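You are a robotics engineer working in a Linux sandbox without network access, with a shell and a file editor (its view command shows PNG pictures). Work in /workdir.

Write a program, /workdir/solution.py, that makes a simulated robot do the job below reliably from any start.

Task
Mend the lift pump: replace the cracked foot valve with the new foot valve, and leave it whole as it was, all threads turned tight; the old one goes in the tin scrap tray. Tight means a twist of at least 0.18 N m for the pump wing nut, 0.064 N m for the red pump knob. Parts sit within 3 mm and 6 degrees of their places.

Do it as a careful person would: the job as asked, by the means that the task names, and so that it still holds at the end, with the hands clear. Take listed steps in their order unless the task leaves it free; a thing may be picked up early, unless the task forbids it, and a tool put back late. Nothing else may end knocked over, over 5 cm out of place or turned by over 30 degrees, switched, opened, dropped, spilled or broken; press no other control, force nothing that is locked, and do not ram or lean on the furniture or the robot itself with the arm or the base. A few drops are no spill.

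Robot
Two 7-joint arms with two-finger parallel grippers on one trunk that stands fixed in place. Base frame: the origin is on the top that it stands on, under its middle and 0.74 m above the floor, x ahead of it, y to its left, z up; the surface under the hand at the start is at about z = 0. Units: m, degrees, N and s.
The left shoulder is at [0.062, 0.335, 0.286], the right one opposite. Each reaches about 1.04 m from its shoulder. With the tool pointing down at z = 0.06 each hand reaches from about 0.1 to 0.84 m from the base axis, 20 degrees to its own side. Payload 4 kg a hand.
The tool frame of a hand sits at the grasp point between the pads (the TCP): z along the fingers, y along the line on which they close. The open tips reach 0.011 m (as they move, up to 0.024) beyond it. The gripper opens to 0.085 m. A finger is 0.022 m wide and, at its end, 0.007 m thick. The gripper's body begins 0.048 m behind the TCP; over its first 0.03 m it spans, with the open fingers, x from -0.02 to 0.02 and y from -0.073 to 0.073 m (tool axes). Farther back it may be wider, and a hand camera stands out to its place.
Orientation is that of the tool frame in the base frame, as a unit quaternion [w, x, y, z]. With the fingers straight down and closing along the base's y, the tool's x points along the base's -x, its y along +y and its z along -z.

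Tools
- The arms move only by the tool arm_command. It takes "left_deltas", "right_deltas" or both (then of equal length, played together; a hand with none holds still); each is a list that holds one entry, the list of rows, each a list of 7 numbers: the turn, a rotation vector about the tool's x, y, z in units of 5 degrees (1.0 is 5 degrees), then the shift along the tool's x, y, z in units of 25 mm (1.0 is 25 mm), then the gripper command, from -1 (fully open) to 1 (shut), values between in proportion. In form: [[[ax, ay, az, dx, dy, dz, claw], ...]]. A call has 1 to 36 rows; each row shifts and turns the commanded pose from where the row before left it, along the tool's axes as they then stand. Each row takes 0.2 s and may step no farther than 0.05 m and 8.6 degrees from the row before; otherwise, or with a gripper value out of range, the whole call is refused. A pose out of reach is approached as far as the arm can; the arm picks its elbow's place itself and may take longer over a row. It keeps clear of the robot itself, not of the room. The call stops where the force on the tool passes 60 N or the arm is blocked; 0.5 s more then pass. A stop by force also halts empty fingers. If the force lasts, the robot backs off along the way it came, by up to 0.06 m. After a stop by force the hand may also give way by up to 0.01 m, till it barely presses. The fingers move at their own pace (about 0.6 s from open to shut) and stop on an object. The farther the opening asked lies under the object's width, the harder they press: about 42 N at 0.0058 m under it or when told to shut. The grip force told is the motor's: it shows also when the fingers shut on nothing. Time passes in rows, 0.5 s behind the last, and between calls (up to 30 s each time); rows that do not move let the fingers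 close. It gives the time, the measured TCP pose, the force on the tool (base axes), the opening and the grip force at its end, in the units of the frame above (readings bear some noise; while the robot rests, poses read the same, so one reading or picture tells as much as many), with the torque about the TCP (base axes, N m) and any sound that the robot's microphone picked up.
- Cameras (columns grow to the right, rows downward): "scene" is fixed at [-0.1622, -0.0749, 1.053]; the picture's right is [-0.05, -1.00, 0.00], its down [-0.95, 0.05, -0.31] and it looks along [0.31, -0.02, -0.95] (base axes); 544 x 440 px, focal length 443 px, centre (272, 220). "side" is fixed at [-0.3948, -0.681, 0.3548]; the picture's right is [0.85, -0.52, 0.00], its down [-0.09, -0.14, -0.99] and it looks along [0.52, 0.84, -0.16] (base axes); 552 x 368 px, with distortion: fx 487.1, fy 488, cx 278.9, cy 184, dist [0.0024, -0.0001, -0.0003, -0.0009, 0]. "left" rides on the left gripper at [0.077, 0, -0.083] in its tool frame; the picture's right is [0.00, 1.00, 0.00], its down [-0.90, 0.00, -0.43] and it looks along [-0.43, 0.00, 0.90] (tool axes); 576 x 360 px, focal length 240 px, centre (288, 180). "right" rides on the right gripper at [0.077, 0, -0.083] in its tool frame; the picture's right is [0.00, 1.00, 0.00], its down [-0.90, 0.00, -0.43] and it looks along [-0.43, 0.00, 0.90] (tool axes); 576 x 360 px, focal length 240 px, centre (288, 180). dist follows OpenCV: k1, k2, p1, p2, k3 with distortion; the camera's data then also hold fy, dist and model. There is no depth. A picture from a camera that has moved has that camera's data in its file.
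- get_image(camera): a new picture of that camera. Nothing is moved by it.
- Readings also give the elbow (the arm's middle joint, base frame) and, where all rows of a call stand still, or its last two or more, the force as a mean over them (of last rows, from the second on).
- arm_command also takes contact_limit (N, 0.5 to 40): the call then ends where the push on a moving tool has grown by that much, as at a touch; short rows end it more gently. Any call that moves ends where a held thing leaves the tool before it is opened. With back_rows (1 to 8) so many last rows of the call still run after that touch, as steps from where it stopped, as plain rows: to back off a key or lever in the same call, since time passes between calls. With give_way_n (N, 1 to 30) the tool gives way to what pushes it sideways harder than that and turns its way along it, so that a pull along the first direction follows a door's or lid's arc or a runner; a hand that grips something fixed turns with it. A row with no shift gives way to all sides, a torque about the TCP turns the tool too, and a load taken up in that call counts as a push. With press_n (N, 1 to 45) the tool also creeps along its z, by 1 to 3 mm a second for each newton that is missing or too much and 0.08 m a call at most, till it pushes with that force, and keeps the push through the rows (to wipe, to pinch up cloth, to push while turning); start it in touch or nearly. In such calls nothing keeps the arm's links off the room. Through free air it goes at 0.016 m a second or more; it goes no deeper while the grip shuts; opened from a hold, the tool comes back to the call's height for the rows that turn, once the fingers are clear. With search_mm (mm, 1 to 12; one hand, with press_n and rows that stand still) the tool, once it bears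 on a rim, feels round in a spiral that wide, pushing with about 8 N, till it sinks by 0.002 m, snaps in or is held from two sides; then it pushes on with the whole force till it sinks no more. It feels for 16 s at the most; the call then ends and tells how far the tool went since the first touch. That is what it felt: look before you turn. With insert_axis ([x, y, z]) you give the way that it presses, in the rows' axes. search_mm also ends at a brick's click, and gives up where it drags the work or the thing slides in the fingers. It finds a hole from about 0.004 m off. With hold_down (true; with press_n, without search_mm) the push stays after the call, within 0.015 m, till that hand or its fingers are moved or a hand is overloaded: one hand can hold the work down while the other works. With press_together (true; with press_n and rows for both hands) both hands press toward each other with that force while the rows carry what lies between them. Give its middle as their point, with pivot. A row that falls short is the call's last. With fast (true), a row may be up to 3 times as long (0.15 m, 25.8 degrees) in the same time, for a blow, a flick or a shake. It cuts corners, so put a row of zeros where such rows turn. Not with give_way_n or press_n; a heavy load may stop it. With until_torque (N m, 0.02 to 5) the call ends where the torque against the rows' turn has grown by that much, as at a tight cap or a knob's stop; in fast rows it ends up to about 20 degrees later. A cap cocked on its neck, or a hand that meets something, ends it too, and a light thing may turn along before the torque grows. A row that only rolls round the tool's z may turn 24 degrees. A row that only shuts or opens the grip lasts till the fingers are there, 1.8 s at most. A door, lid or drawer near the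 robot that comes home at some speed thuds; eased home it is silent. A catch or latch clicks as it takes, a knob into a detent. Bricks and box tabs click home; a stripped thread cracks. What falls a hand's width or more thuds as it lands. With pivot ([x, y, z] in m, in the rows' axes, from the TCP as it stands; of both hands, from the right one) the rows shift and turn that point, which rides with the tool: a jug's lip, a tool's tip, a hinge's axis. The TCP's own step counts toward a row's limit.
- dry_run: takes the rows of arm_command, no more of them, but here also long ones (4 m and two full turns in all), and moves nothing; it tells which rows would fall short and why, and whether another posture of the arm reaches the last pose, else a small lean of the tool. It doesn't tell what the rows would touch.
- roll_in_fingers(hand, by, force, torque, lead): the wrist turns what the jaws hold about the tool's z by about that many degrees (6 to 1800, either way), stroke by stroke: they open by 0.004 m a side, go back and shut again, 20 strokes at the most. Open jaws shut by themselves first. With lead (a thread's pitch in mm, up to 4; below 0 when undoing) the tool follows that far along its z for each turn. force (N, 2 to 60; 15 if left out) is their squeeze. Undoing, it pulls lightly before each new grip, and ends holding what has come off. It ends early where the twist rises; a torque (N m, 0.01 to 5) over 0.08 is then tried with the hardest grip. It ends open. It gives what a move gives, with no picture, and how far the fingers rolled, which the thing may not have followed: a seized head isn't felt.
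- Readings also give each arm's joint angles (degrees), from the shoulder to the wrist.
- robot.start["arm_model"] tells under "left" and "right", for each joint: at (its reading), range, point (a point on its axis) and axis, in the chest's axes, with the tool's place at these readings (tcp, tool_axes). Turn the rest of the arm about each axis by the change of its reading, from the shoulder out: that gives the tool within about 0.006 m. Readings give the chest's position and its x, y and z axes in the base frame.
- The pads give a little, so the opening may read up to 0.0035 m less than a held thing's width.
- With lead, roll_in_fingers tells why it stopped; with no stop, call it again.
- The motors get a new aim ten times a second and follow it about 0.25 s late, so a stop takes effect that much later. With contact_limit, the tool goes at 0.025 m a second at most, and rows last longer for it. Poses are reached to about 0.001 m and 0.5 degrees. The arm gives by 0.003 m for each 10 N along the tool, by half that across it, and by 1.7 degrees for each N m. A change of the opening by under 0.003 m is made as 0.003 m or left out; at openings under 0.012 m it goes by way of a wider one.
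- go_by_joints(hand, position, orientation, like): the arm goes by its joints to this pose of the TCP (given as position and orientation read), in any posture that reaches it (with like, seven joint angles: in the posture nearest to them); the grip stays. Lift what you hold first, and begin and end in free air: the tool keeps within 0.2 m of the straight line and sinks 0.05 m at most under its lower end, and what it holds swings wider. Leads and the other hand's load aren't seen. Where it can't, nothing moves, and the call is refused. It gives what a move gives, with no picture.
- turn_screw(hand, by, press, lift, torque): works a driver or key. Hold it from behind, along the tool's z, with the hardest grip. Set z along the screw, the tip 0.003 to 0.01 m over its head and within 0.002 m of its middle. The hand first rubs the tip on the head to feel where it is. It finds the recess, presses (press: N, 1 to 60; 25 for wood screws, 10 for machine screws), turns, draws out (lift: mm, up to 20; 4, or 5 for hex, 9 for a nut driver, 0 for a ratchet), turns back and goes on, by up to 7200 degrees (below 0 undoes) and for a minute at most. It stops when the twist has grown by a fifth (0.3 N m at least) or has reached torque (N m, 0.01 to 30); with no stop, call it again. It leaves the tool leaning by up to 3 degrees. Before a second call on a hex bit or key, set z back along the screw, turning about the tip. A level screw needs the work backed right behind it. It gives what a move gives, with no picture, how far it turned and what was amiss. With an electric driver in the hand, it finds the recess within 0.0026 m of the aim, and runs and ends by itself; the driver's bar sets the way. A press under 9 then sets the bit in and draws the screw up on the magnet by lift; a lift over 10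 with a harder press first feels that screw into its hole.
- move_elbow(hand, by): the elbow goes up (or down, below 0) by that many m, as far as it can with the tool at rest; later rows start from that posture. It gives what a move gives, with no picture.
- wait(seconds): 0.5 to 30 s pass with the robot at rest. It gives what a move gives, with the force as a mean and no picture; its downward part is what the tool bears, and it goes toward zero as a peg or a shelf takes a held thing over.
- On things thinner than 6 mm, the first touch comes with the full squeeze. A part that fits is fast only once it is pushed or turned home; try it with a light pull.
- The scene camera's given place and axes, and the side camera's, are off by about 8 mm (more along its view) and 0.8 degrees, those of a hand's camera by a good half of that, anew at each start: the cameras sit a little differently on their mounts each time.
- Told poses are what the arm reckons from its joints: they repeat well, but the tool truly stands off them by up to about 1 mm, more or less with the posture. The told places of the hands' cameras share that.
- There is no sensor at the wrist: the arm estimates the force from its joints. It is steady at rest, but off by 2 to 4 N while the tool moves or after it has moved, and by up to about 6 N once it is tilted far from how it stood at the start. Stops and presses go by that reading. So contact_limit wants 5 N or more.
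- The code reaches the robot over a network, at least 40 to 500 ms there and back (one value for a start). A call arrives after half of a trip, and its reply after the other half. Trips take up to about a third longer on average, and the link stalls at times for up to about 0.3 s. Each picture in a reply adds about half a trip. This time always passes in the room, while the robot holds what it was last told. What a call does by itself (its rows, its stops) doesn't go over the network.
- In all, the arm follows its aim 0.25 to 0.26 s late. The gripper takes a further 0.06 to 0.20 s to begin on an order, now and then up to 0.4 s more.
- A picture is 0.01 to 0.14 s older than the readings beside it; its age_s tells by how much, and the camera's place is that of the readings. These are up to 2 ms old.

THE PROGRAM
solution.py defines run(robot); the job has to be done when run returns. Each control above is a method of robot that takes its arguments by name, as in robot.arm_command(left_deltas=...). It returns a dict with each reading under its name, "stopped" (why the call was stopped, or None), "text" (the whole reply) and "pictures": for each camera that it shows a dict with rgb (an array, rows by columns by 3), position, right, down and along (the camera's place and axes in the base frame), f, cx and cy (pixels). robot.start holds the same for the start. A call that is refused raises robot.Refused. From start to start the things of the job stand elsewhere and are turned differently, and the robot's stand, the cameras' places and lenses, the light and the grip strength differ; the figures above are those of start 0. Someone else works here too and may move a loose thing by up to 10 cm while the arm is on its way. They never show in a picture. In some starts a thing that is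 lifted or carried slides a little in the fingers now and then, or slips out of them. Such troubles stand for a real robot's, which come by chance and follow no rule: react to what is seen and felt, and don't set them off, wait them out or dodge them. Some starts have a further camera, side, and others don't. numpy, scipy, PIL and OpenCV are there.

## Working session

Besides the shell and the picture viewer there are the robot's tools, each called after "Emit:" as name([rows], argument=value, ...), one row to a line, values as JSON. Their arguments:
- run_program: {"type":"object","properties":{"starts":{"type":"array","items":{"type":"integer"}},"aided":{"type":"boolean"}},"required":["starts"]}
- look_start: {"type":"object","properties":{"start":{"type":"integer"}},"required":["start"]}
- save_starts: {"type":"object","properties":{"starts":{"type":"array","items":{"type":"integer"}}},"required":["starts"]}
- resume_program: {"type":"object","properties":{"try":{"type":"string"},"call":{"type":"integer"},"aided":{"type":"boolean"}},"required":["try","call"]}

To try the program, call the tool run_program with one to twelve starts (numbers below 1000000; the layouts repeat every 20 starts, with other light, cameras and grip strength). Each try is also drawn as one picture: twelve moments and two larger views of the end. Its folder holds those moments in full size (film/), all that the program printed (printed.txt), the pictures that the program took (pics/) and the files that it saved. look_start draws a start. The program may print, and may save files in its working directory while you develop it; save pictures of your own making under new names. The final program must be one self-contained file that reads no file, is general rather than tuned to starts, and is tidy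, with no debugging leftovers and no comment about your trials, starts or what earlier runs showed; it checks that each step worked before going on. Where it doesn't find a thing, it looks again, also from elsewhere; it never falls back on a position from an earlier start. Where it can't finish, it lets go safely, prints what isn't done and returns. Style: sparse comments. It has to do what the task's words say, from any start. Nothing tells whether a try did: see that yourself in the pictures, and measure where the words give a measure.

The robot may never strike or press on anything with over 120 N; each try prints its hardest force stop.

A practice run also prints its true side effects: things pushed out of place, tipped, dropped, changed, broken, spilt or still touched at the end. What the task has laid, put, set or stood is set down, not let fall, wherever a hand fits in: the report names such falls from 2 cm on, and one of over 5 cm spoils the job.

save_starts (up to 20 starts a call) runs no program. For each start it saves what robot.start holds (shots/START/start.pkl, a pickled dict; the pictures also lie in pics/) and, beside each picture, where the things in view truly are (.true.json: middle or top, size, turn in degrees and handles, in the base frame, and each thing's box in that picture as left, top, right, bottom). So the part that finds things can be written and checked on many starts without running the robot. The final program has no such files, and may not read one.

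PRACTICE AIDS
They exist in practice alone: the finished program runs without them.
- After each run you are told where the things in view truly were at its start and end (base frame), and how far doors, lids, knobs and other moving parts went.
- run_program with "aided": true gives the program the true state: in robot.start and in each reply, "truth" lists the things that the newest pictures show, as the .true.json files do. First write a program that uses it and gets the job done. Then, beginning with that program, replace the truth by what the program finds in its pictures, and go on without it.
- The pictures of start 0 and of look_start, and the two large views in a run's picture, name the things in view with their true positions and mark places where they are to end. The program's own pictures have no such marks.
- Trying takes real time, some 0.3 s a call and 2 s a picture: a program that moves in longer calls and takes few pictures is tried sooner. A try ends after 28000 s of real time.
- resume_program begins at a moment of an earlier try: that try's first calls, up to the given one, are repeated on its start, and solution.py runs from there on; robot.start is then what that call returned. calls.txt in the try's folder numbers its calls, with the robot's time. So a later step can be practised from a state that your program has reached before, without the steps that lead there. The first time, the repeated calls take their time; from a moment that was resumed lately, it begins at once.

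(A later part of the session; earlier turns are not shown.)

```bash
cd /workdir && cat src/d_room.py && sed -n 1,330p src/e_job.py
```

```text
FAN = np.array([heading(a) for a in range(0, 360, 15)])
BODY = [turned((0.05, 0), (0.05, 0.07)), box(0.18, 0.06, 0, 0.12, x=-0.02), box(0.14, 0.04, 0, 1.0, x=-0.07),
        *[turned((0.065, 0), (0.065, 0.75), x=0.06, y=y) for y in (0.33, -0.33)]]
WALL = box(2.0, 0.5, 0, 1.0, y=0.76)


def hand_balls(width):
    balls = [(0, 0, -0.11, 0.04), (0, 0, -0.17, 0.048), (0, 0, -0.24, 0.048), (0, 0, -0.31, 0.055), (0.05, 0, -0.1, 0.022), (0.085, 0, -0.09, 0.025)]
    for s in (1, -1):
        balls += [(0, s * (width / 2 + 0.004), 0.013, 0.011), (0, s * (width / 2 + 0.008), -0.008, 0.013),
                  (0, s * (width / 3 + 0.026), -0.035, 0.02), (0, s * 0.05, -0.065, 0.022),
                  (0, s * 0.017, -0.07, 0.024), (0.07, s * 0.025, -0.18, 0.03)]
    return np.array(balls)


class Blocks:
    """Shapes as upright prisms, each given by its top and by how far it extends in the fan's directions."""

    def __init__(self, shapes):
        self.extent = np.array([(points @ FAN.T).max(0) for points in shapes])
        self.top = np.array([points[:, 2].max() for points in shapes])

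    def beside(self, points):
        return ((points @ FAN.T)[:, None] - self.extent).max(2)

    def gaps(self, p, R, widths, load=None):
        """Level and upright gaps between each piece of the hand or its load and each block, and the lowest point."""
        balls = np.vstack([hand_balls(width) for width in widths])
        centres, carried = p + balls[:, :3] @ R.T, load.bulk_in(p, R) if load else []
        near = np.vstack([centres @ FAN.T - balls[:, 3:]] + [(points @ FAN.T).min(0) for points in carried])
        bottoms = np.append(centres[:, 2] - balls[:, 3], [points[:, 2].min() for points in carried])
        return (near[:, None] - self.extent).max(2), bottoms[:, None] - self.top, bottoms.min()

    def clearance(self, p, R, width):
        level, above, _ = self.gaps(p, R, [width])
        return np.maximum(level, above).min()

    def rise(self, p, R, widths, load=None):
        """How far the tool has to rise from this pose to pass safely over what is under it."""
        level, above, lowest = self.gaps(p, R, widths, load)
        return max(0, 0.02 - above[(level < 0.015) & (self.top < 0.5)].min(initial=1), 0.03 - lowest)


class Room:
    def __init__(self, stand, things):
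        self.stand, self.things = stand, [stand, *things]

    def known(self, without=()):
        return [thing for thing in self.things if thing.seen and thing not in without]

    def stack(self, part):
        """The part, and the parts that it is in or on."""
        return [thing for thing in self.things if isinstance(thing, Part) and apart(thing.p, part.p) < 0.01]

    @property
    def fixtures(self):
        """The robot's own stand, and the wall behind the pump."""
        return BODY + [self.stand.p + WALL @ self.stand.R.T] * self.stand.seen

    def blocks(self, without=()):
        return Blocks(self.fixtures + [points for thing in self.known(without) if not thing.held for points in thing.bulk()])

    def holds(self, points, margin=0.0):
        """Whether the points lie on the work table, which is narrowest on the side of the spout."""
        if not self.stand.seen:
            return np.hypot(points[..., 0], points[..., 1]) < 0.9
        q = (points - self.stand.p) @ self.stand.R
        off_body = Blocks(BODY).beside(points.reshape(-1, 3)).min(1).reshape(q.shape[:-1]) > 0
        return (q[..., 1] > margin - 0.35) & (np.abs(q[..., :2]).max(-1) < 0.58 - margin) & off_body

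    def surface(self, spot):
        """The height of the table, plate or tray floor at this place."""
        blocks = self.blocks([thing for thing in self.things if isinstance(thing, Part)])
        return blocks.top[(blocks.beside(spot[None])[0] < -0.005) & (blocks.top < SEAT_Z + 0.001)].max(initial=0)

    def floors(self, spot_at):
        """The heights that a thing may rest on, given where it would be at each height."""
        blocks = self.blocks()
        tops = [top for k, top in enumerate(blocks.top) if k >= len(self.fixtures) and blocks.beside(spot_at(top)[None])[0, k] < 0]
        return [z for z in (0.0, *sorted(tops)[-2:]) if z > self.surface(spot_at(z)) - 0.001]

    def route(self, arm, goal, goal_R, width):
        """Stops round the shoulder from the arm's aim to the goal, no higher than what is on the way demands."""
        ends = []
        for p, R in ((arm.aim, arm.aim_R), (goal, goal_R)):
            az = bearing(p - arm.shoulder)
            ends.append(np.array([apart(p, arm.shoulder), az, az + arm.sign * (arm.roll(p, R) - 180), p[2], *yaw_lean(R @ DOWN)[1]]))
        a, b = ends
        swept = np.hypot(b[0] - a[0], np.radians(b[1] - a[1]) * max(a[0], b[0]))
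        n = max(1, int(np.ceil(max(swept / 0.035, np.hypot(b[2] - a[2], np.linalg.norm(b[4:] - a[4:])) / 7.8))))
        blocks, widths, poses, need = self.blocks(), [arm.gap] if arm.load else np.linspace(arm.gap, width, 3), [], []
        for t in np.linspace(0, 1, n + 1):
            r, az, yaw, z, *lean = a + (b - a) * t
            R = turn(lean) @ upright(yaw)
            p = at(arm.shoulder + r * heading(az), z)
            poses.append((p, R))
            need.append(z + blocks.rise(arm.within_reach(p, R), R, widths, arm.load))
        heights = np.minimum(np.maximum.accumulate(need), np.maximum.accumulate(need[::-1])[::-1])
        padded = np.pad(heights, 1, mode='edge')
        heights = np.maximum(heights, np.maximum(padded[:-2], padded[2:]) - 0.015)
        stops = [(arm.within_reach(at(p, z), R), R, width) for (p, R), z in zip(poses, heights)]
        if heights[0] > a[3] + 0.01:
            stops.insert(0, (*stops[0][:2], arm.width))
        if heights[-1] > b[3] + 0.002:
            stops += [stops[-1], (arm.within_reach(goal, goal_R), goal_R, width)]
        return stops

    def free_spot(self, part, arms):
        """The place nearest the pump where the part can stand with room for these arms' hands around it."""
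        grid = np.dstack([*np.mgrid[-0.42:0.421:0.015, -0.42:0.421:0.015], np.zeros((57, 57))]).reshape(-1, 3) + self.stand.p
        grid, blocks = grid[self.holds(grid, 0.13)], self.blocks([part])
        room = np.select([np.arange(len(blocks.top)) < len(self.fixtures), blocks.top > 0.06], [0.14, 0.08], 0.06) + 0.04 * part.tall
        cost = np.linalg.norm(grid - self.stand.p, axis=1) + 10 * np.maximum(room - blocks.beside(grid), 0).max(1) + 10 * np.maximum(0.05 - grid[:, 0], 0)
        for arm in arms:
            cost += 20 * np.maximum(np.abs(np.hypot(*(grid - arm.shoulder)[:, :2].T) - 0.455) - 0.155, 0)
        return grid[np.argmin(cost)]

    def far_spot(self, arm, lean):
        """A place and a tool pose, pointing away from the shoulder, for setting a part down with the hand almost level."""
        blocks, ranked = self.blocks(), []
        for az in range(-20, 91, 5):
            R = upright(180 + arm.sign * az, lean)
            for r in np.arange(0.3, 0.6, 0.02) + WRIST * np.sin(np.radians(lean)):
                spot = at(arm.shoulder + r * heading(arm.sign * az), 0)
                tool = spot + UP * arm.load.waist
                if self.holds(spot, 0.1) and arm.reaches(tool, R) and arm.reaches(tool + 0.2 * UP, R):
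                    free = min(blocks.beside(spot[None]).min() - (0.09 if arm.load.tall else 0.05),
                               *[blocks.clearance(tool - back * R[:, 2], R, arm.load.opening) for back in (0, arm.load.hover)])
                    ranked.append((r - 10 * min(free, 0.03) - 0.15 * self.holds(spot, 0.2), len(ranked), free, spot, R))
        if not ranked or min(ranked)[2] < 0:
            raise Failed('there is no room to stand the %s up' % arm.load.name)
        return min(ranked)[3:]


CLEAR, SURE, LIKELY, FAINT = 0.7, 0.5, 0.28, 0.17
LOOKOUT = 0.32
# The shut fingertips go round a nut at this radius, so many degrees behind the wing that they push.
ORBIT, BEHIND = 0.0235, 38
# N on a wing. The last push bears 11 to 19 mm from the stud, which makes 0.28 to 0.5 N m.
SNUG, PUSH = 6, 26


class Handler:
    """Finds, picks up, carries and sets down the loose parts."""

    def __init__(self, robot, stand, things):
        self.robot, self.stand, self.room = robot, stand, Room(stand, things)
        self.arms = [Arm(robot, 'right'), Arm(robot, 'left')]
        self.eyes, self.worker, self.active = Eyes(robot, self.room, self.arms), None, None

    def travel(self, arm, p, R, width=None):
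        width = arm.width if width is None else width
        why = arm.follow(self.room.route(arm, p, R, width), rehearse=True)
        if why == SHORT:
            high = 0.36 + (arm.load.tips if arm.load else 0)
            arm.go(arm.within_reach(at(arm.aim, high), arm.aim_R))
            arm.swing(arm.within_reach(at(p, high), R), R)
            why = arm.follow(self.room.route(arm, p, R, width), rehearse=True)
        if why:
            raise Retry('the way was blocked: ' + why)
        arm.settle()

    def approach(self, arm, p, R, width):
        if apart(self.use(arm).aim, p) > 0.04 or np.linalg.norm(turn_of(arm.aim_R.T @ R)) > 60:
            self.travel(arm, p, R, width)
        else:
            arm.go(p, R, width)

    def withdraw(self, arm):
        if not arm.folded:
            self.travel(arm, *arm.ready)

    def use(self, arm):
        """Clears the table of the other arm, and has this one's camera calibrated."""
        other = self.arms[arm is self.arms[0]]
        if not other.folded:
            self.withdraw(other)
            other.fold()
        if arm.folded:
            arm.unfold()
        self.active = arm
        if self.stand.seen and not arm.calibrated:
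            arm.calibrated = True
            self.eyes.fit(self.stand, self.circle(arm, self.stand), LEVEL / 5, calibrate=True)
        return arm

    def views_from(self, arm, places, rolls):
        """Views from these places, or from as far above them as is safe; those that the arm can't get to are left out."""
        for p, roll in zip(places, rolls):
            self.use(arm)
            R, blocks = upright(bearing(p - arm.shoulder) + 180 + roll), self.room.blocks()
            p = arm.within_reach(p, R)
            p = p + UP * blocks.rise(p, R, [OPEN])
            if blocks.clearance(p, R, OPEN) > 0.01 and not arm.follow(self.room.route(arm, p, R, OPEN), rehearse=True):
                arm.settle()
                yield self.eyes.look(arm)

    @staticmethod
    def rolls(arm, roll):
        return (roll, 0, -roll) if arm.sign * arm.joints[6] > 0 else (-roll, 0, roll)

    def circle(self, arm, pump):
        """Three views of the pump from different sides, places and heights."""
        top = max([(pump.points[:, 2]).max()] + [points[:, 2].max() for thing in self.room.known() for points in thing.bulk() if apart(thing.p, pump.p) < 0.1])
        places = [at(pump.p + pump.R[:, 0] * along, top + above) for along, above in ((0.05, 0.09), (0, 0.05), (-0.05, 0.09))]
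        views = list(self.views_from(arm, places, self.rolls(arm, 100)))
        if len(views) < 3:
            views += self.views_from(arm, places[::-1], self.rolls(arm, 60))
        if len(views) < 2:
            raise Retry('the hand does not get over the pump')
        return views

    def nearest_arm(self, p):
        return min(self.arms, key=lambda arm: max(abs(apart(p, arm.shoulder) - 0.46), 0.17) + 0.01 * (arm is not self.active))

    def lookouts(self, near):
        """Views to search in: from above that place, from the scene camera, and from places all round."""
        centre = self.stand.p if self.stand.seen else np.array([0.3, 0, 0])
        ring = sorted([centre + 0.25 * heading(a) for a in range(0, 360, 60)], key=lambda p: apart(p, near))
        for place in [near] + [p for p in ring if p[0] > 0.05 and self.room.holds(p, 0.1)]:
            arm = self.nearest_arm(place)
            yield from self.views_from(arm, [at(place, LOOKOUT)] * 3, self.rolls(arm, 120) if place is near else (90, -90))
            if place is near:
                self.withdraw(self.active)
                yield self.eyes.look()

    def hunt(self, part):
        """Looks for a part that is not where it was, and makes out how it stands or lies."""
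        part.seen, decoys = False, []
        for view in self.lookouts(part.p):
            score, guess = self.eyes.search(part, [view], lambda spot: all(apart(spot, p) > 0.025 for p in decoys))
            score, guess = max((score, guess), self.eyes.best([part.at_home(self.stand)], [view]), key=lambda found: found[0])
            if score > LIKELY:
                if self.study(part, guess):
                    return
                decoys.append(guess.mark)
        raise Failed('the %s is nowhere to be seen' % part.name)

    def study(self, part, guess):
        middle, size = guess.p + guess.R @ centre_of(guess.points), np.linalg.norm(np.ptp(guess.points, axis=0))
        arm = self.nearest_arm(middle)
        views, inward = [], heading(bearing(self.stand.p - middle))
        for offset, roll in (((0, 0, 0.07), 110), ((0.07, 0, 0.1), 70), (0.09 * inward + 0.1 * UP, 110)):
            if len(views) < 2:
                views += self.views_from(arm, [middle + offset + UP * 0.6 * size] * 3, self.rolls(arm, roll))
        if len(views) < 2:
            return False
        near = [self.eyes.search(part, views[k:] + views[:k], lambda spot: apart(spot, middle) < 0.04 + size / 2 + middle[2])[1] for k in (0, 1)]
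        score, found = self.eyes.best([self.eyes.fit(g, views) for g in (guess, *near) if g], views)
        free, floor = self.eyes.fit(found, views, FREE), self.room.surface(middle) - 0.004 - 0.004 * part.tall
        for guesses, margin in (([free], 0.06 * found.stands), (self.eyes.leaning(free, views), 0.06)):
            askew_score, askew = self.eyes.best([g for g in guesses if g.lowest > floor], views)
            if askew and askew_score > score + margin:
                score, found = askew_score, askew
        if score > (LIKELY if apart(found.p, part.p) < 0.004 else SURE):
            part.pose, part.shapes, part.seen = found.pose, found.shapes, True
        return part.seen

    def examine(self, arm, part):
        """Checks from close above that the part is about where it is thought to be, and corrects its pose."""
        views = [self.eyes.look(arm)]
        guesses = [part.posed(part.p, spun(yaw) @ part.R) for yaw in ((0, 30, 60, 90, -30, -60) if isinstance(part, Nut) and part.stands else (0,))]
        moves = LEVEL * (1, 1, 1, 1, 1, not (isinstance(part, Valve) and part.stands))
        score, found = self.eyes.best([self.eyes.fit(guess, views, moves) for guess in guesses[:1]], views)
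        if score < CLEAR and len(guesses) > 1:
            score, found = self.eyes.best([self.eyes.fit(guess, views, moves) for guess in guesses], views)
        part.seen = score > (LIKELY if apart(found.p, part.p) < 0.004 else CLEAR)
        if part.seen:
            part.pose = found.pose
        return part.seen

    def confirm(self, arm, part):
        if not (part.seen and self.examine(arm, part)):
            self.hunt(part)

    def best(self, arms, poses, width, without=(), liked=None, brush=0.005):
        """The most comfortable of these tool poses, with the arm for it."""
        blocks, ranked = self.room.blocks(without), []
        for arm in arms:
            for p, R, cost in poses:
                if arm.reaches(p, R) and arm.reaches(p + UP * 0.05, R):
                    free, roll = blocks.clearance(p, R, width), arm.roll(p, R)
                    if free > -brush:
                        cost += (tilt(R @ DOWN) / 4 + 100 * max(0.035 - free, 0) + 3000 * max(0.003 - free, 0) + max(abs(roll) - 90, 0) / 20
                                 + abs(roll - arm.joints[6]) / 300 + 5 * (arm is not (liked or self.worker)))
                        ranked.append((cost, len(ranked), arm, p, R))
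        if not ranked:
            raise Failed('no hand gets there')
        return min(ranked)[2:]

    def take(self, part, liked=None):
        """Finds the part, grips it and lifts it clear; returns the arm that holds it."""
        for _ in range(5):
            before, unmoved = part.p, False
            if not part.seen:
                self.hunt(part)
                unmoved = np.linalg.norm(part.p - before) < 0.008
            arm, p, R = self.best(self.arms, part.grasps(), part.opening, self.room.stack(part), liked, brush=0.015)
            self.travel(self.use(arm), self.above(part, p, R), R, part.opening)
            before, before_R = part.pose
            part.seen = self.examine(arm, part) or unmoved
            spin = part.R @ before_R.T
            if part.seen and apart(part.p, before) < 0.006 and np.linalg.norm(turn_of(spin)) < 8:
                self.grip(arm, part, part.p + spin @ (p - before), spin @ R)
                if not self.pull(arm, 0.008):
                    self.release(arm, part.lowest)
                    part.stuck(self.stand)
                    raise Retry('the %s is stuck' % part.name)
                self.lift(arm)
                if part.tall and not part.stood:
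                    self.check_grip(arm)
                return arm
        part.seen = False
        raise Retry('the %s is never where it seemed' % part.name)

    def above(self, part, p, R):
        """Where the guarded descent to a grip begins: for a fallen or hemmed-in part, above all that the hand might brush."""
        roomy = part.stands and self.room.blocks(self.room.stack(part)).clearance(p + UP * part.hover, R, part.opening) > 0.005
        return p + UP * max(part.hover, 0 if roomy else self.room.blocks().rise(p, R, [part.opening]))

    def grip(self, arm, part, p, R):
        self.approach(arm, self.above(part, p, R), R, part.opening)
        touched = arm.go(p, contact_limit=8) and arm.p[2] > p[2] + 0.003
        if not touched:
            arm.go(width=0)
        least, most = (part.width - 0.004, part.width) if part.stands else (0.008, np.ptp(part.points @ part.R.T @ R[:, 1]))
        if touched or not least < arm.gap < most + 0.004:
            part.seen, part.missed = False, part.missed + [(p, R)]
            raise Retry('the fingers missed the ' + part.name)
        part.missed = []
        part.held, part.stood, arm.load = (R.T @ (part.p - at(p, arm.p[2])), R.T @ part.R), part.stands, part

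    def pull(self, arm, by):
        """Whether the held part comes up under a light pull."""
        z = arm.p[2]
        arm.go(at(arm.aim, z + by))
        if arm.p[2] > z + by / 2:
            return True
        arm.go(at(arm.aim, z))
        return False

    def lift(self, arm):
        if isinstance(arm.load, Plunger) and arm.load.stands:
            arm.load.slide(Plunger.HANGING)
        why = arm.go(arm.aim + UP * max(self.room.blocks().rise(arm.aim, arm.aim_R, [arm.gap], arm.load), 0.025), step=0.02)
        if why:
            raise Retry('the %s did not come up: %s' % (arm.load.name, why))
        arm.settle()

    def check_grip(self, arm):
        """Corrects how the part sits in the fingers. Its depth along the line of sight can't be told, and is kept."""
        part, view = arm.load, self.eyes.look(arm)
        pads = arm.p + arm.R[:, 2] * (TIP - 0.007)
        across = np.cross(arm.R[:, 1], pads - view.frame()[0])
        moves = np.array([[*across * 0.002 / np.linalg.norm(across), 0, 0, 0], [0, 0, 0, *arm.R[:, 1] * part.play[0]], [0, 0, 0, *part.R[:, 2] * part.play[1]]])
        score, found = self.eyes.best([self.eyes.fit(part, [view], moves, pads)], [view])
        if score < CLEAR and part.tall:
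            swung = self.eyes.best([part.swung(pads, arm.R[:, 1] * by) for by in range(-96, 97, 8)], [view])[1]
            score, found = self.eyes.best([found, self.eyes.fit(swung, [view], moves, pads)], [view])
        if score > SURE:
            part.pose, part.shapes, part.held = found.pose, found.shapes, (arm.R.T @ (found.p - arm.p), arm.R.T @ found.R)
        return view

    def carry(self, arm, poses, above, without=()):
        """Carries the held part to above the handiest of these poses (each with a cost), and returns that pose."""
        part = arm.load
        _, p, R = self.best([arm], [(*part.tool_for(p, R), cost) for p, R, cost in poses], part.opening, without)
        self.travel(arm, p + UP * above, R)
        return part.pose_in(p, R)

    def lower(self, arm, p, R, start, limit=6):
        """Brings the held part down to this pose until it touches; returns how far it stays above it."""
        tool, tool_R = arm.load.tool_for(p, R)
        arm.go(tool + UP * start, tool_R, step=0.02)
        arm.go(tool - UP * 0.005, contact_limit=limit)
        return arm.p[2] - tool[2]

    def release(self, arm, floor):
        """Lets go of a part that bears on that height, and rises clear of it."""
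        part, arm.load = arm.load, None
        part.pose, part.held, part.seen = (at(part.p, floor), spun(part.yaw)), None, part.stood and tilt(part.R) < 15
        arm.go(width=max(part.opening, min(arm.gap + 0.018, OPEN)))
        arm.go(arm.aim + part.hover * (UP if tilt(arm.R @ DOWN) < 40 else -arm.R[:, 2]))
        arm.settle()

    def resting(self, part, spot, R):
        return spot - at(R[:, 2] * part.height / 2, (part.points @ R[2]).min()), R

    def park(self, arm, taker=None):
        """Stands the held part on a free piece of the table for the next grip, or lays it there if this grip can't right it."""
        part, taker = arm.load, taker or self.worker
        spot, needed = self.room.free_spot(part, [arm, taker]), part.lean_needed(arm.R)
        by_foot = part.tall and (arm.p - part.p) @ part.R[:, 2] < 0.024
        awkward = by_foot or needed > STEEPEST + part.sway and apart(part.middle, spot) > 0.04
        lean = 0 if awkward and tilt(part.R) < 140 else np.clip(needed, -35, STEEPEST)
        if lean > 35:
            return self.stand_up(arm, lean)
        easy = [yaw for yaw in range(0, 360, 15) if abs(taker.roll(spot, upright(yaw))) < 125]
        ways = [part.posed(*self.resting(part, spot, upright(yaw, lean) @ part.held[1])) for yaw in range(0, 360, 15)]
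        p, R = self.carry(arm, [(*way.pose, 0 if any(map(way.handy, easy)) else 5) for way in ways], 0.03)
        self.check_grip(arm)
        self.lower(arm, p, R, 0.028)
        self.release(arm, 0)
        self.confirm(arm, part)

    def stand_up(self, arm, lean):
        """Sets down a part that was gripped lying, with the hand turned out almost level."""
        part = arm.load
        spot, tool_R = self.room.far_spot(arm, lean)
        p, R = self.resting(part, spot, tool_R @ part.held[1])
        tool, tool_R = part.tool_for(p, R)
        start = at(tool - WRIST * tool_R[:, 2], 0.3 + part.waist / 2), upright(yaw_lean(tool_R @ DOWN)[0])
        self.travel(arm, *start)
        arm.swing(tool + UP * 0.18, tool_R)
        try:
            if isinstance(part, Plunger):
                part.slide(Plunger.HANGING)
            arm.go(tool + UP * 0.04)
            self.check_grip(arm)
            self.lower(arm, p, R, 0.025)
            self.release(arm, 0)
        finally:
            arm.go(tool + UP * 0.18, tool_R)
            arm.swing(*start)
        self.hunt(part)

    def fetch(self, part):
        """Has the working arm hold the part straight, by way of the table if it can't at once."""
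        for _ in range(10):
            arm = self.take(part)
            if arm is self.worker and part.stood and part.handy(arm.yaw) and tilt(arm.aim_R @ DOWN) < 5.5:
                return arm
            self.park(arm)
        raise Failed('the %s cannot be gripped straight' % part.name)

    def recover(self):
        """After a mishap: sets down what is held, or lets go, and lets things come to rest."""
        arm = self.active
        if arm and arm.load:
            self.lift(arm)
            self.park(arm)
        elif arm:
            arm.go(width=min(arm.gap + 0.012, OPEN))
            arm.go(arm.aim + UP * self.room.blocks().rise(arm.aim, arm.aim_R, [arm.gap]))
            arm.note(self.robot.wait(seconds=1.5))


class Job(Handler):
    def __init__(self, robot):
        self.tray, self.leaflet, self.plunger, self.barrel = Tray(), Leaflet(), Plunger(), Barrel()
        self.nuts = [Nut('first wing nut', STUD), Nut('second wing nut', -STUD)]
        self.old, self.new = Valve('cracked valve', BLACK), Valve('new valve', BRASS)
        super().__init__(robot, Stand(), [self.tray, self.leaflet, self.plunger, self.barrel, *self.nuts, self.old, self.new])

    def home(self, part):
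        return part.at_home(self.stand).p

    def first_sight(self, views, search, least):
        for view in views:
            score, found = search(view)
            if score > least:
                return found
```

```bash
cd /workdir && sed -n 330,660p src/e_job.py
```

```text
                return found
        return None

    def survey(self):
        for arm in self.arms:
            self.withdraw(arm)
        self.stand.pose, self.stand.seen = (np.zeros(3), np.eye(3)), False
        fitted = [self.plunger, self.barrel, *self.nuts]
        pump = Thing('pump', [shape for part in fitted for shape in part.at_home(self.stand).placed()] + self.stand.shapes)
        scene = self.eyes.look()
        rough = (self.first_sight([scene], lambda view: self.eyes.search(pump, [view]), SURE)
                 or self.first_sight(self.lookouts(np.array([0.3, 0, 0])), lambda view: self.eyes.search(pump, [view]), SURE))
        if not rough:
            raise Failed('the pump is nowhere to be seen')
        self.worker = min(self.arms, key=lambda arm: abs(apart(rough.p, arm.shoulder) - 0.45) - 0.03 * arm.sign)
        views = self.circle(self.use(self.worker), rough)
        pump = self.eyes.fit(rough, views, 3 * LEVEL, calibrate=True)
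        pump = self.eyes.best([pump, pump.posed(pump.p, pump.R @ spun(180))], views)[1]
        score, pump = self.eyes.best([self.eyes.fit(pump, views, calibrate=True, stages=(120, 260))], views)
        if score < 0.65:
            raise Retry('the pump is not clearly seen')
        self.eyes.fit(pump, [scene], 0 * LEVEL, calibrate=True)
        self.stand.pose, self.stand.seen, self.worker.calibrated = pump.pose, True, True
        for part in (*fitted, self.old):
            home = part.at_home(self.stand)
            part.pose, part.shapes, part.seen = home.pose, home.shapes, True
        for part in (self.barrel, self.plunger):
            part.grips = {yaw: cost + 6 * (abs(self.worker.roll(pump.p, upright(pump.yaw + yaw))) > 145) for yaw, cost in type(part).grips.items()}
        for nut in self.nuts:
            nut.R = self.eyes.best([nut.posed(nut.p, nut.R @ spun(yaw)) for yaw in range(-90, 90, 10)], views)[1].R
        for thing in (self.leaflet, self.new):
            standing = thing.posed(*thing.pose)
            standing.rests = [(0, 0)]
            found = self.first_sight([scene, *views], lambda view: self.eyes.search(standing, [view]), LIKELY)
            thing.pose, thing.seen = (found or self.stand).pose, bool(found)
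        if not self.new.seen:
            self.hunt(self.new)
        self.find_tray([scene, *views])

    def find_tray(self, views=()):
        near, self.tray.seen = self.tray.p if self.tray.seen else self.stand.p, False
        for view in chain(views, self.lookouts(near)):
            score, rough = self.eyes.tray(view, self.stand.p, 0.45)
            if score > FAINT:
                inward = heading(bearing(self.stand.p - rough[0]))
                places = [at(rough[0] + inward * by, 0.18) for by in (0, 0, 0.05, 0.05, 0.05, 0.1)]
                close = islice(self.views_from(self.active, places, (0, 70, -70, 110, 0, -110)), 2)
                pose = self.first_sight(close, lambda view: self.eyes.tray(view, rough[0], 0.04), LIKELY)
                if pose:
                    self.tray.pose, self.tray.seen = pose, True
                    return
        raise Failed('the scrap tray is nowhere to be seen')

    def facing(self, nut):
        """The handier of the two tool headings along the line of the studs."""
        return min((self.stand.yaw, self.stand.yaw + 180), key=lambda yaw: abs(self.worker.roll(self.home(nut), upright(yaw))))

    def look_at(self, nut):
        """Makes sure that the nut is on its stud, and sees how its wings stand."""
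        arm = self.worker
        arm.go(nut.p + UP * (nut.tips + TIP + 0.03), upright(self.facing(nut) - 45), nut.opening)
        arm.settle()
        self.confirm(arm, nut)
        if apart(nut.p, self.home(nut)) > 0.004 or nut.p[2] < COVER_Z - 0.01:
            nut.undone = None
            raise Retry('the %s is not on its stud' % nut.name)
        nut.pose = at((nut.p + self.home(nut)) / 2, COVER_Z + PITCH * nut.undone / 360), spun(nut.yaw)

    def reach_in(self, nut, p, R):
        arm = self.worker
        self.approach(arm, at(p, 0.215), R, 0.0)
        arm.go(p + UP * 0.016)
        if arm.go(p, contact_limit=8) and arm.p[2] > p[2] + 0.003:
            arm.go(at(p, 0.21))
            self.look_at(nut)
            raise Retry('the fingers landed on a wing')

    def finger(self, nut, sense):
        """Sets the shut fingertips down between the wings. Returns their stop for each further turn of the nut."""
        stud, wings, undone = self.home(nut), nut.yaw + 180, nut.undone
        R = turn(12 * heading(bearing(stud - self.stand.p) + 90)) @ upright(self.facing(nut))

        def stop(by):
            tips = stud + ORBIT * heading(wings + by - BEHIND * sense) + UP * (0.009 + PITCH * np.clip(undone + by, 0, THREAD) / 360)
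            return tips - TIP * R[:, 2], R, 0.0

        self.reach_in(nut, stop((BEHIND - 90) * sense)[0], R)
        return stop

    def turned_by(self, nut, by):
        nut.undone = np.clip(nut.undone + by, 0, THREAD)
        nut.pose = self.home(nut) + UP * PITCH * nut.undone / 360, spun(nut.yaw + by)

    def unscrew(self, nut):
        """Spins the nut almost off with the fingertips; the last part turn is made with its hub in the grip."""
        arm, yaw = self.use(self.worker), self.facing(nut)
        for _ in range(14):
            by = max(THREAD - 20 - nut.undone, 200)
            by -= (nut.yaw + by - yaw + 45) % 180
            stop = self.finger(nut, 1)
            run = np.linspace(BEHIND - 90, by, int(by / 22) + 4)[1:]
            arm.follow([stop(a) for a in run])
            self.turned_by(nut, max(run[arm.rows_done - 1], 0))
            arm.go(arm.aim + UP * 0.025)
            self.look_at(nut)
            wings = wrap(nut.yaw - yaw, 180)
            if -62 < wings < 0:
                self.grip(arm, nut, nut.p + UP * (nut.tips + TIP), upright(yaw + wings))
                arm.go(R=upright(yaw + 42))
                if self.pull(arm, 0.004):
                    nut.undone = None
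                    self.lift(arm)
                    return arm
                self.release(arm, nut.p[2])
        raise Failed('the %s does not come off' % nut.name)

    def take_off(self, part):
        self.park(self.unscrew(part) if getattr(part, 'undone', None) is not None else self.take(part))

    def scrap(self):
        old, tray = self.old, self.tray
        tools = [upright(yaw, lean) for yaw in range(0, 360, 15) for lean in (0, 10, -10, 20, -20)]
        if not old.seen:
            self.hunt(old)
        if not tray.seen or tray.holds(old):
            self.find_tray()
        if tray.holds(old):
            return
        carrier = self.best(self.arms, [(at(tray.p, 0.012) - TIP * R[:, 2], R, 0) for R in tools], old.opening, [tray])[0]
        arm = self.take(old, carrier)
        if arm is not carrier:
            self.park(arm, carrier)
            arm = self.take(old, carrier)
        for _ in range(3):
            p, R = self.carry(arm, [(*self.resting(old, at(tray.p, TRAY_FLOOR), R @ old.held[1]), 0) for R in tools], 0.1, [tray])
            score, pose = self.eyes.tray(self.check_grip(arm), tray.p, 0.13)
            if score < LIKELY:
                break
            tray.pose = pose
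            if apart(tray.p, p) < 0.02:
                if self.lower(arm, at(tray.p, p[2]), R, 0.04) < 0.009:
                    self.release(arm, TRAY_FLOOR)
                    views = [self.eyes.look(arm)]
                    old.seen = self.eyes.best([self.eyes.fit(old, views)], views)[0] > LIKELY
                    if old.seen:
                        return
                break
        tray.seen = False
        raise Retry('the cracked valve is not in the tray')

    def insert(self, arm, p, R, start, slack=0.0015):
        """Lowers the held part into its place, and feels for that if it catches on a rim."""
        if self.lower(arm, p, R, start) < slack:
            return True
        for search in [{}] * arm.load.tall + [{'search_mm': 4}]:
            felt = arm.follow([(arm.aim, arm.aim_R, arm.width)] * 3, press_n=8, **search) or ''
            if 'it sank' in felt or arm.load.p[2] < p[2] + slack:
                return True
        return False

    def seat(self, part):
        """Puts the new valve or the barrel on the pump's plate."""
        arm, home = self.fetch(part), self.home(part)
        if part is self.new:
            turns, above = [spun(self.stand.yaw + yaw - arm.yaw + part.yaw) for yaw in range(45, 360, 90)], 0.014
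        else:
            turns, above = [self.stand.R], 0.032
        p, R = self.carry(arm, [(home, R, 0) for R in turns], above + 0.012, [self.new])
        self.check_grip(arm)
        if not self.insert(arm, p, R, above) or part.p[2] > SEAT_Z + 0.007:
            part.stood = False
            raise Retry('the %s does not go home' % part.name)
        self.release(arm, SEAT_Z)
        self.confirm(arm, part)
        if np.linalg.norm(part.p - home) > 0.003 or not part.stands or (part is self.barrel and abs(wrap(part.yaw - self.stand.yaw)) > 3.5):
            part.seen = False
            raise Retry('the %s is not in its place' % part.name)

    def cover_is_down(self, arm):
        p, views = at(self.stand.p, self.plunger.p[2]), [self.eyes.look(arm)]
        states = [self.plunger.posed(p, self.stand.R).slide(COVER_Z + high - p[2], slant) for high, slant in ((0, 0), (0.018, 0), (0.009, 9), (0.009, -9))]
        score, found = self.eyes.best(states, views)
        return score > SURE and found is states[0]

    def press_cover(self, nut):
        """Presses on the cover on both sides of this nut's stud, where it may be cocked; returns whether it lies home there."""
        arm, p = self.use(self.worker), self.home(nut) + UP * TIP
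        self.travel(arm, p + UP * 0.03, upright(self.facing(nut)), 0.02)
        for limit in (10, 20, 35):
            arm.go(p - UP * 0.006, contact_limit=limit)
            down = arm.p[2] < p[2] + 0.002
            if down:
                break
        arm.go(p + UP * 0.03)
        return down

    def close(self):
        """Leads the piston into the barrel and the cover over the studs."""
        plunger, home = self.plunger, self.home(self.plunger)
        arm = self.fetch(plunger)
        _, R = self.carry(arm, [(home, self.stand.R, 0), (home, self.stand.R @ spun(180), 30)], 0.088, [self.barrel, self.new])
        self.check_grip(arm)
        for nudge in (0, 0, 1.2, -1.2, 2.4, -2.4):
            if not self.insert(arm, at(home, 0.085), R @ spun(nudge), max(plunger.p[2] - 0.095, 0.03), 0.003) or plunger.p[2] > 0.115:
                break
            if plunger.p[2] > 0.088:
                self.lower(arm, at(home, 0.085), R @ spun(nudge), plunger.p[2] - 0.085, 10)
            if self.cover_is_down(arm):
                if self.lower(arm, home, plunger.R, 0.014, 10) > 0.008:
                    break
                plunger.slide(Plunger.FITTED)
                self.release(arm, PISTON_Z)
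                self.confirm(arm, plunger)
                square = apart(plunger.p, home) < 0.003 and abs(wrap(plunger.yaw - self.stand.yaw, 180)) < 3
                if square and all(self.press_cover(nut) for nut in self.nuts):
                    return
                break
            arm.go(arm.aim + UP * (0.116 - plunger.p[2]), step=0.02)
            self.check_grip(arm)
        raise Retry('the cover does not go home')

    def start_thread(self, nut):
        arm, yaw, p = self.fetch(nut), self.facing(nut), self.home(nut) + UP * PITCH * THREAD / 360
        R = spun(yaw + 28 - arm.yaw + nut.yaw)
        self.travel(arm, *nut.tool_for(p + UP * 0.024, R))
        for _ in range(2):
            self.check_grip(arm)
            if self.insert(arm, p, R, 0.01, 0.001):
                tool, tool_R = nut.tool_for(nut.p - UP * 0.0005, spun(-70) @ nut.R)
                arm.go(arm.aim + tool - arm.p, tool_R)
                if not self.pull(arm, 0.004):
                    nut.undone = THREAD - 70
                    self.release(arm, p[2])
                    return self.look_at(nut)
            arm.go(arm.aim + UP * 0.02)
            arm.go(R=nut.tool_for(p, R)[1])
        raise Retry('the %s does not take the thread' % nut.name)

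    def spin_down(self, nut):
        """Spins the nut down with the fingertips; returns whether it came to bear."""
        arm, seat, stop = self.worker, -nut.undone, self.finger(nut, -1)
        by, push = 90 - BEHIND, 0
        while push < SNUG and by > seat - 400:
            run = np.arange(by, seat + 100, -22.5)[1:]
            if len(run):
                arm.follow([stop(a) for a in run], contact_limit=14)
                by = run[arm.rows_done - 1]
            else:
                by -= 20
                arm.follow([stop(by)] * 2, lag=0.035)
            push = heading(nut.yaw + by - 90) @ arm.force
        arm.follow([stop(by + 20), stop(by + 45), (stop(by + 45)[0] + UP * 0.025, arm.aim_R, 0.0)])
        self.turned_by(nut, by + 10)
        self.look_at(nut)
        return push >= SNUG

    def push_wing(self, nut):
        """Pushes square on the outer half of a wing; returns whether it bore the whole push without turning away."""
        arm, facing, outward = self.worker, self.facing(nut), bearing(self.home(nut) - self.stand.p)
        wing = outward - 30 + wrap(nut.yaw - 18 - outward + 30, 180)
        ahead, R = heading(wing - 90), upright(facing + wrap(wing - facing, 90))
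        start = self.home(nut) + 0.022 * heading(wing) - 0.025 * ahead + UP * (0.009 + TIP)
        self.reach_in(nut, start, R)
        push = way = 0
        while push < PUSH and way < 0.021 and ahead @ (arm.aim - start) < 0.05:
            if arm.follow([(arm.aim + ahead * np.clip((PUSH + 3 - push) / 3000, 0.0015, 0.005), R, 0.0)] * 2, lag=0.035):
                break
            push, way = -ahead @ arm.force, ahead @ (arm.p - start)
        back = arm.p - 0.003 * ahead
        arm.follow([(back, R, 0.0), (back, R, 0.0), (back + UP * 0.025, R, 0.0)], step=0.02)
        self.turned_by(nut, -18)
        self.look_at(nut)
        return push >= PUSH and way < 0.021

    def fasten(self, nut):
        if nut.undone is None:
            self.start_thread(nut)
        self.use(self.worker)
        for _ in range(4):
            if not self.spin_down(nut):
                break
            if self.push_wing(nut):
                if nut.undone < 200:
                    return
                break
        self.take_off(nut)
        raise Retry('the %s did not come tight on the cover' % nut.name)

    def attempt(self, step, *args):
        for tried in range(8):
            try:
                if tried:
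                    self.recover()
                return step(*args)
            except (Retry, self.robot.Refused) as why:
                print('Trying again:', why)
        raise Failed('it went wrong too often')

    def give_up(self):
        for step, *args in [(self.recover,)] * 2 + [(self.withdraw, arm) for arm in self.arms]:
            try:
                step(*args)
            except (Failed, self.robot.Refused) as why:
                print('While letting go:', why)

    def run(self):
        steps = [('find the pump, the new valve and the tray', self.survey),
                 *[('take off the ' + part.name, self.take_off, part) for part in (*self.nuts, self.plunger, self.barrel)],
                 ('put the cracked valve in the tray', self.scrap),
                 *[('put in the ' + part.name, self.seat, part) for part in (self.new, self.barrel)],
                 ('put on the plunger and cover', self.close),
                 *[('tighten the ' + nut.name, self.fasten, nut) for nut in self.nuts],
                 ('take the hand away', lambda: self.withdraw(self.active))]
        for k, (_, *step) in enumerate(steps):
            try:
                self.attempt(*step)
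            except Failed as why:
                print('Stopped, as %s. Not done: %s.' % (why, '; '.join(name for name, *_ in steps[k:])))
                return self.give_up()
        print('The pump is mended.')


def run(robot):
    Job(robot).run()
```

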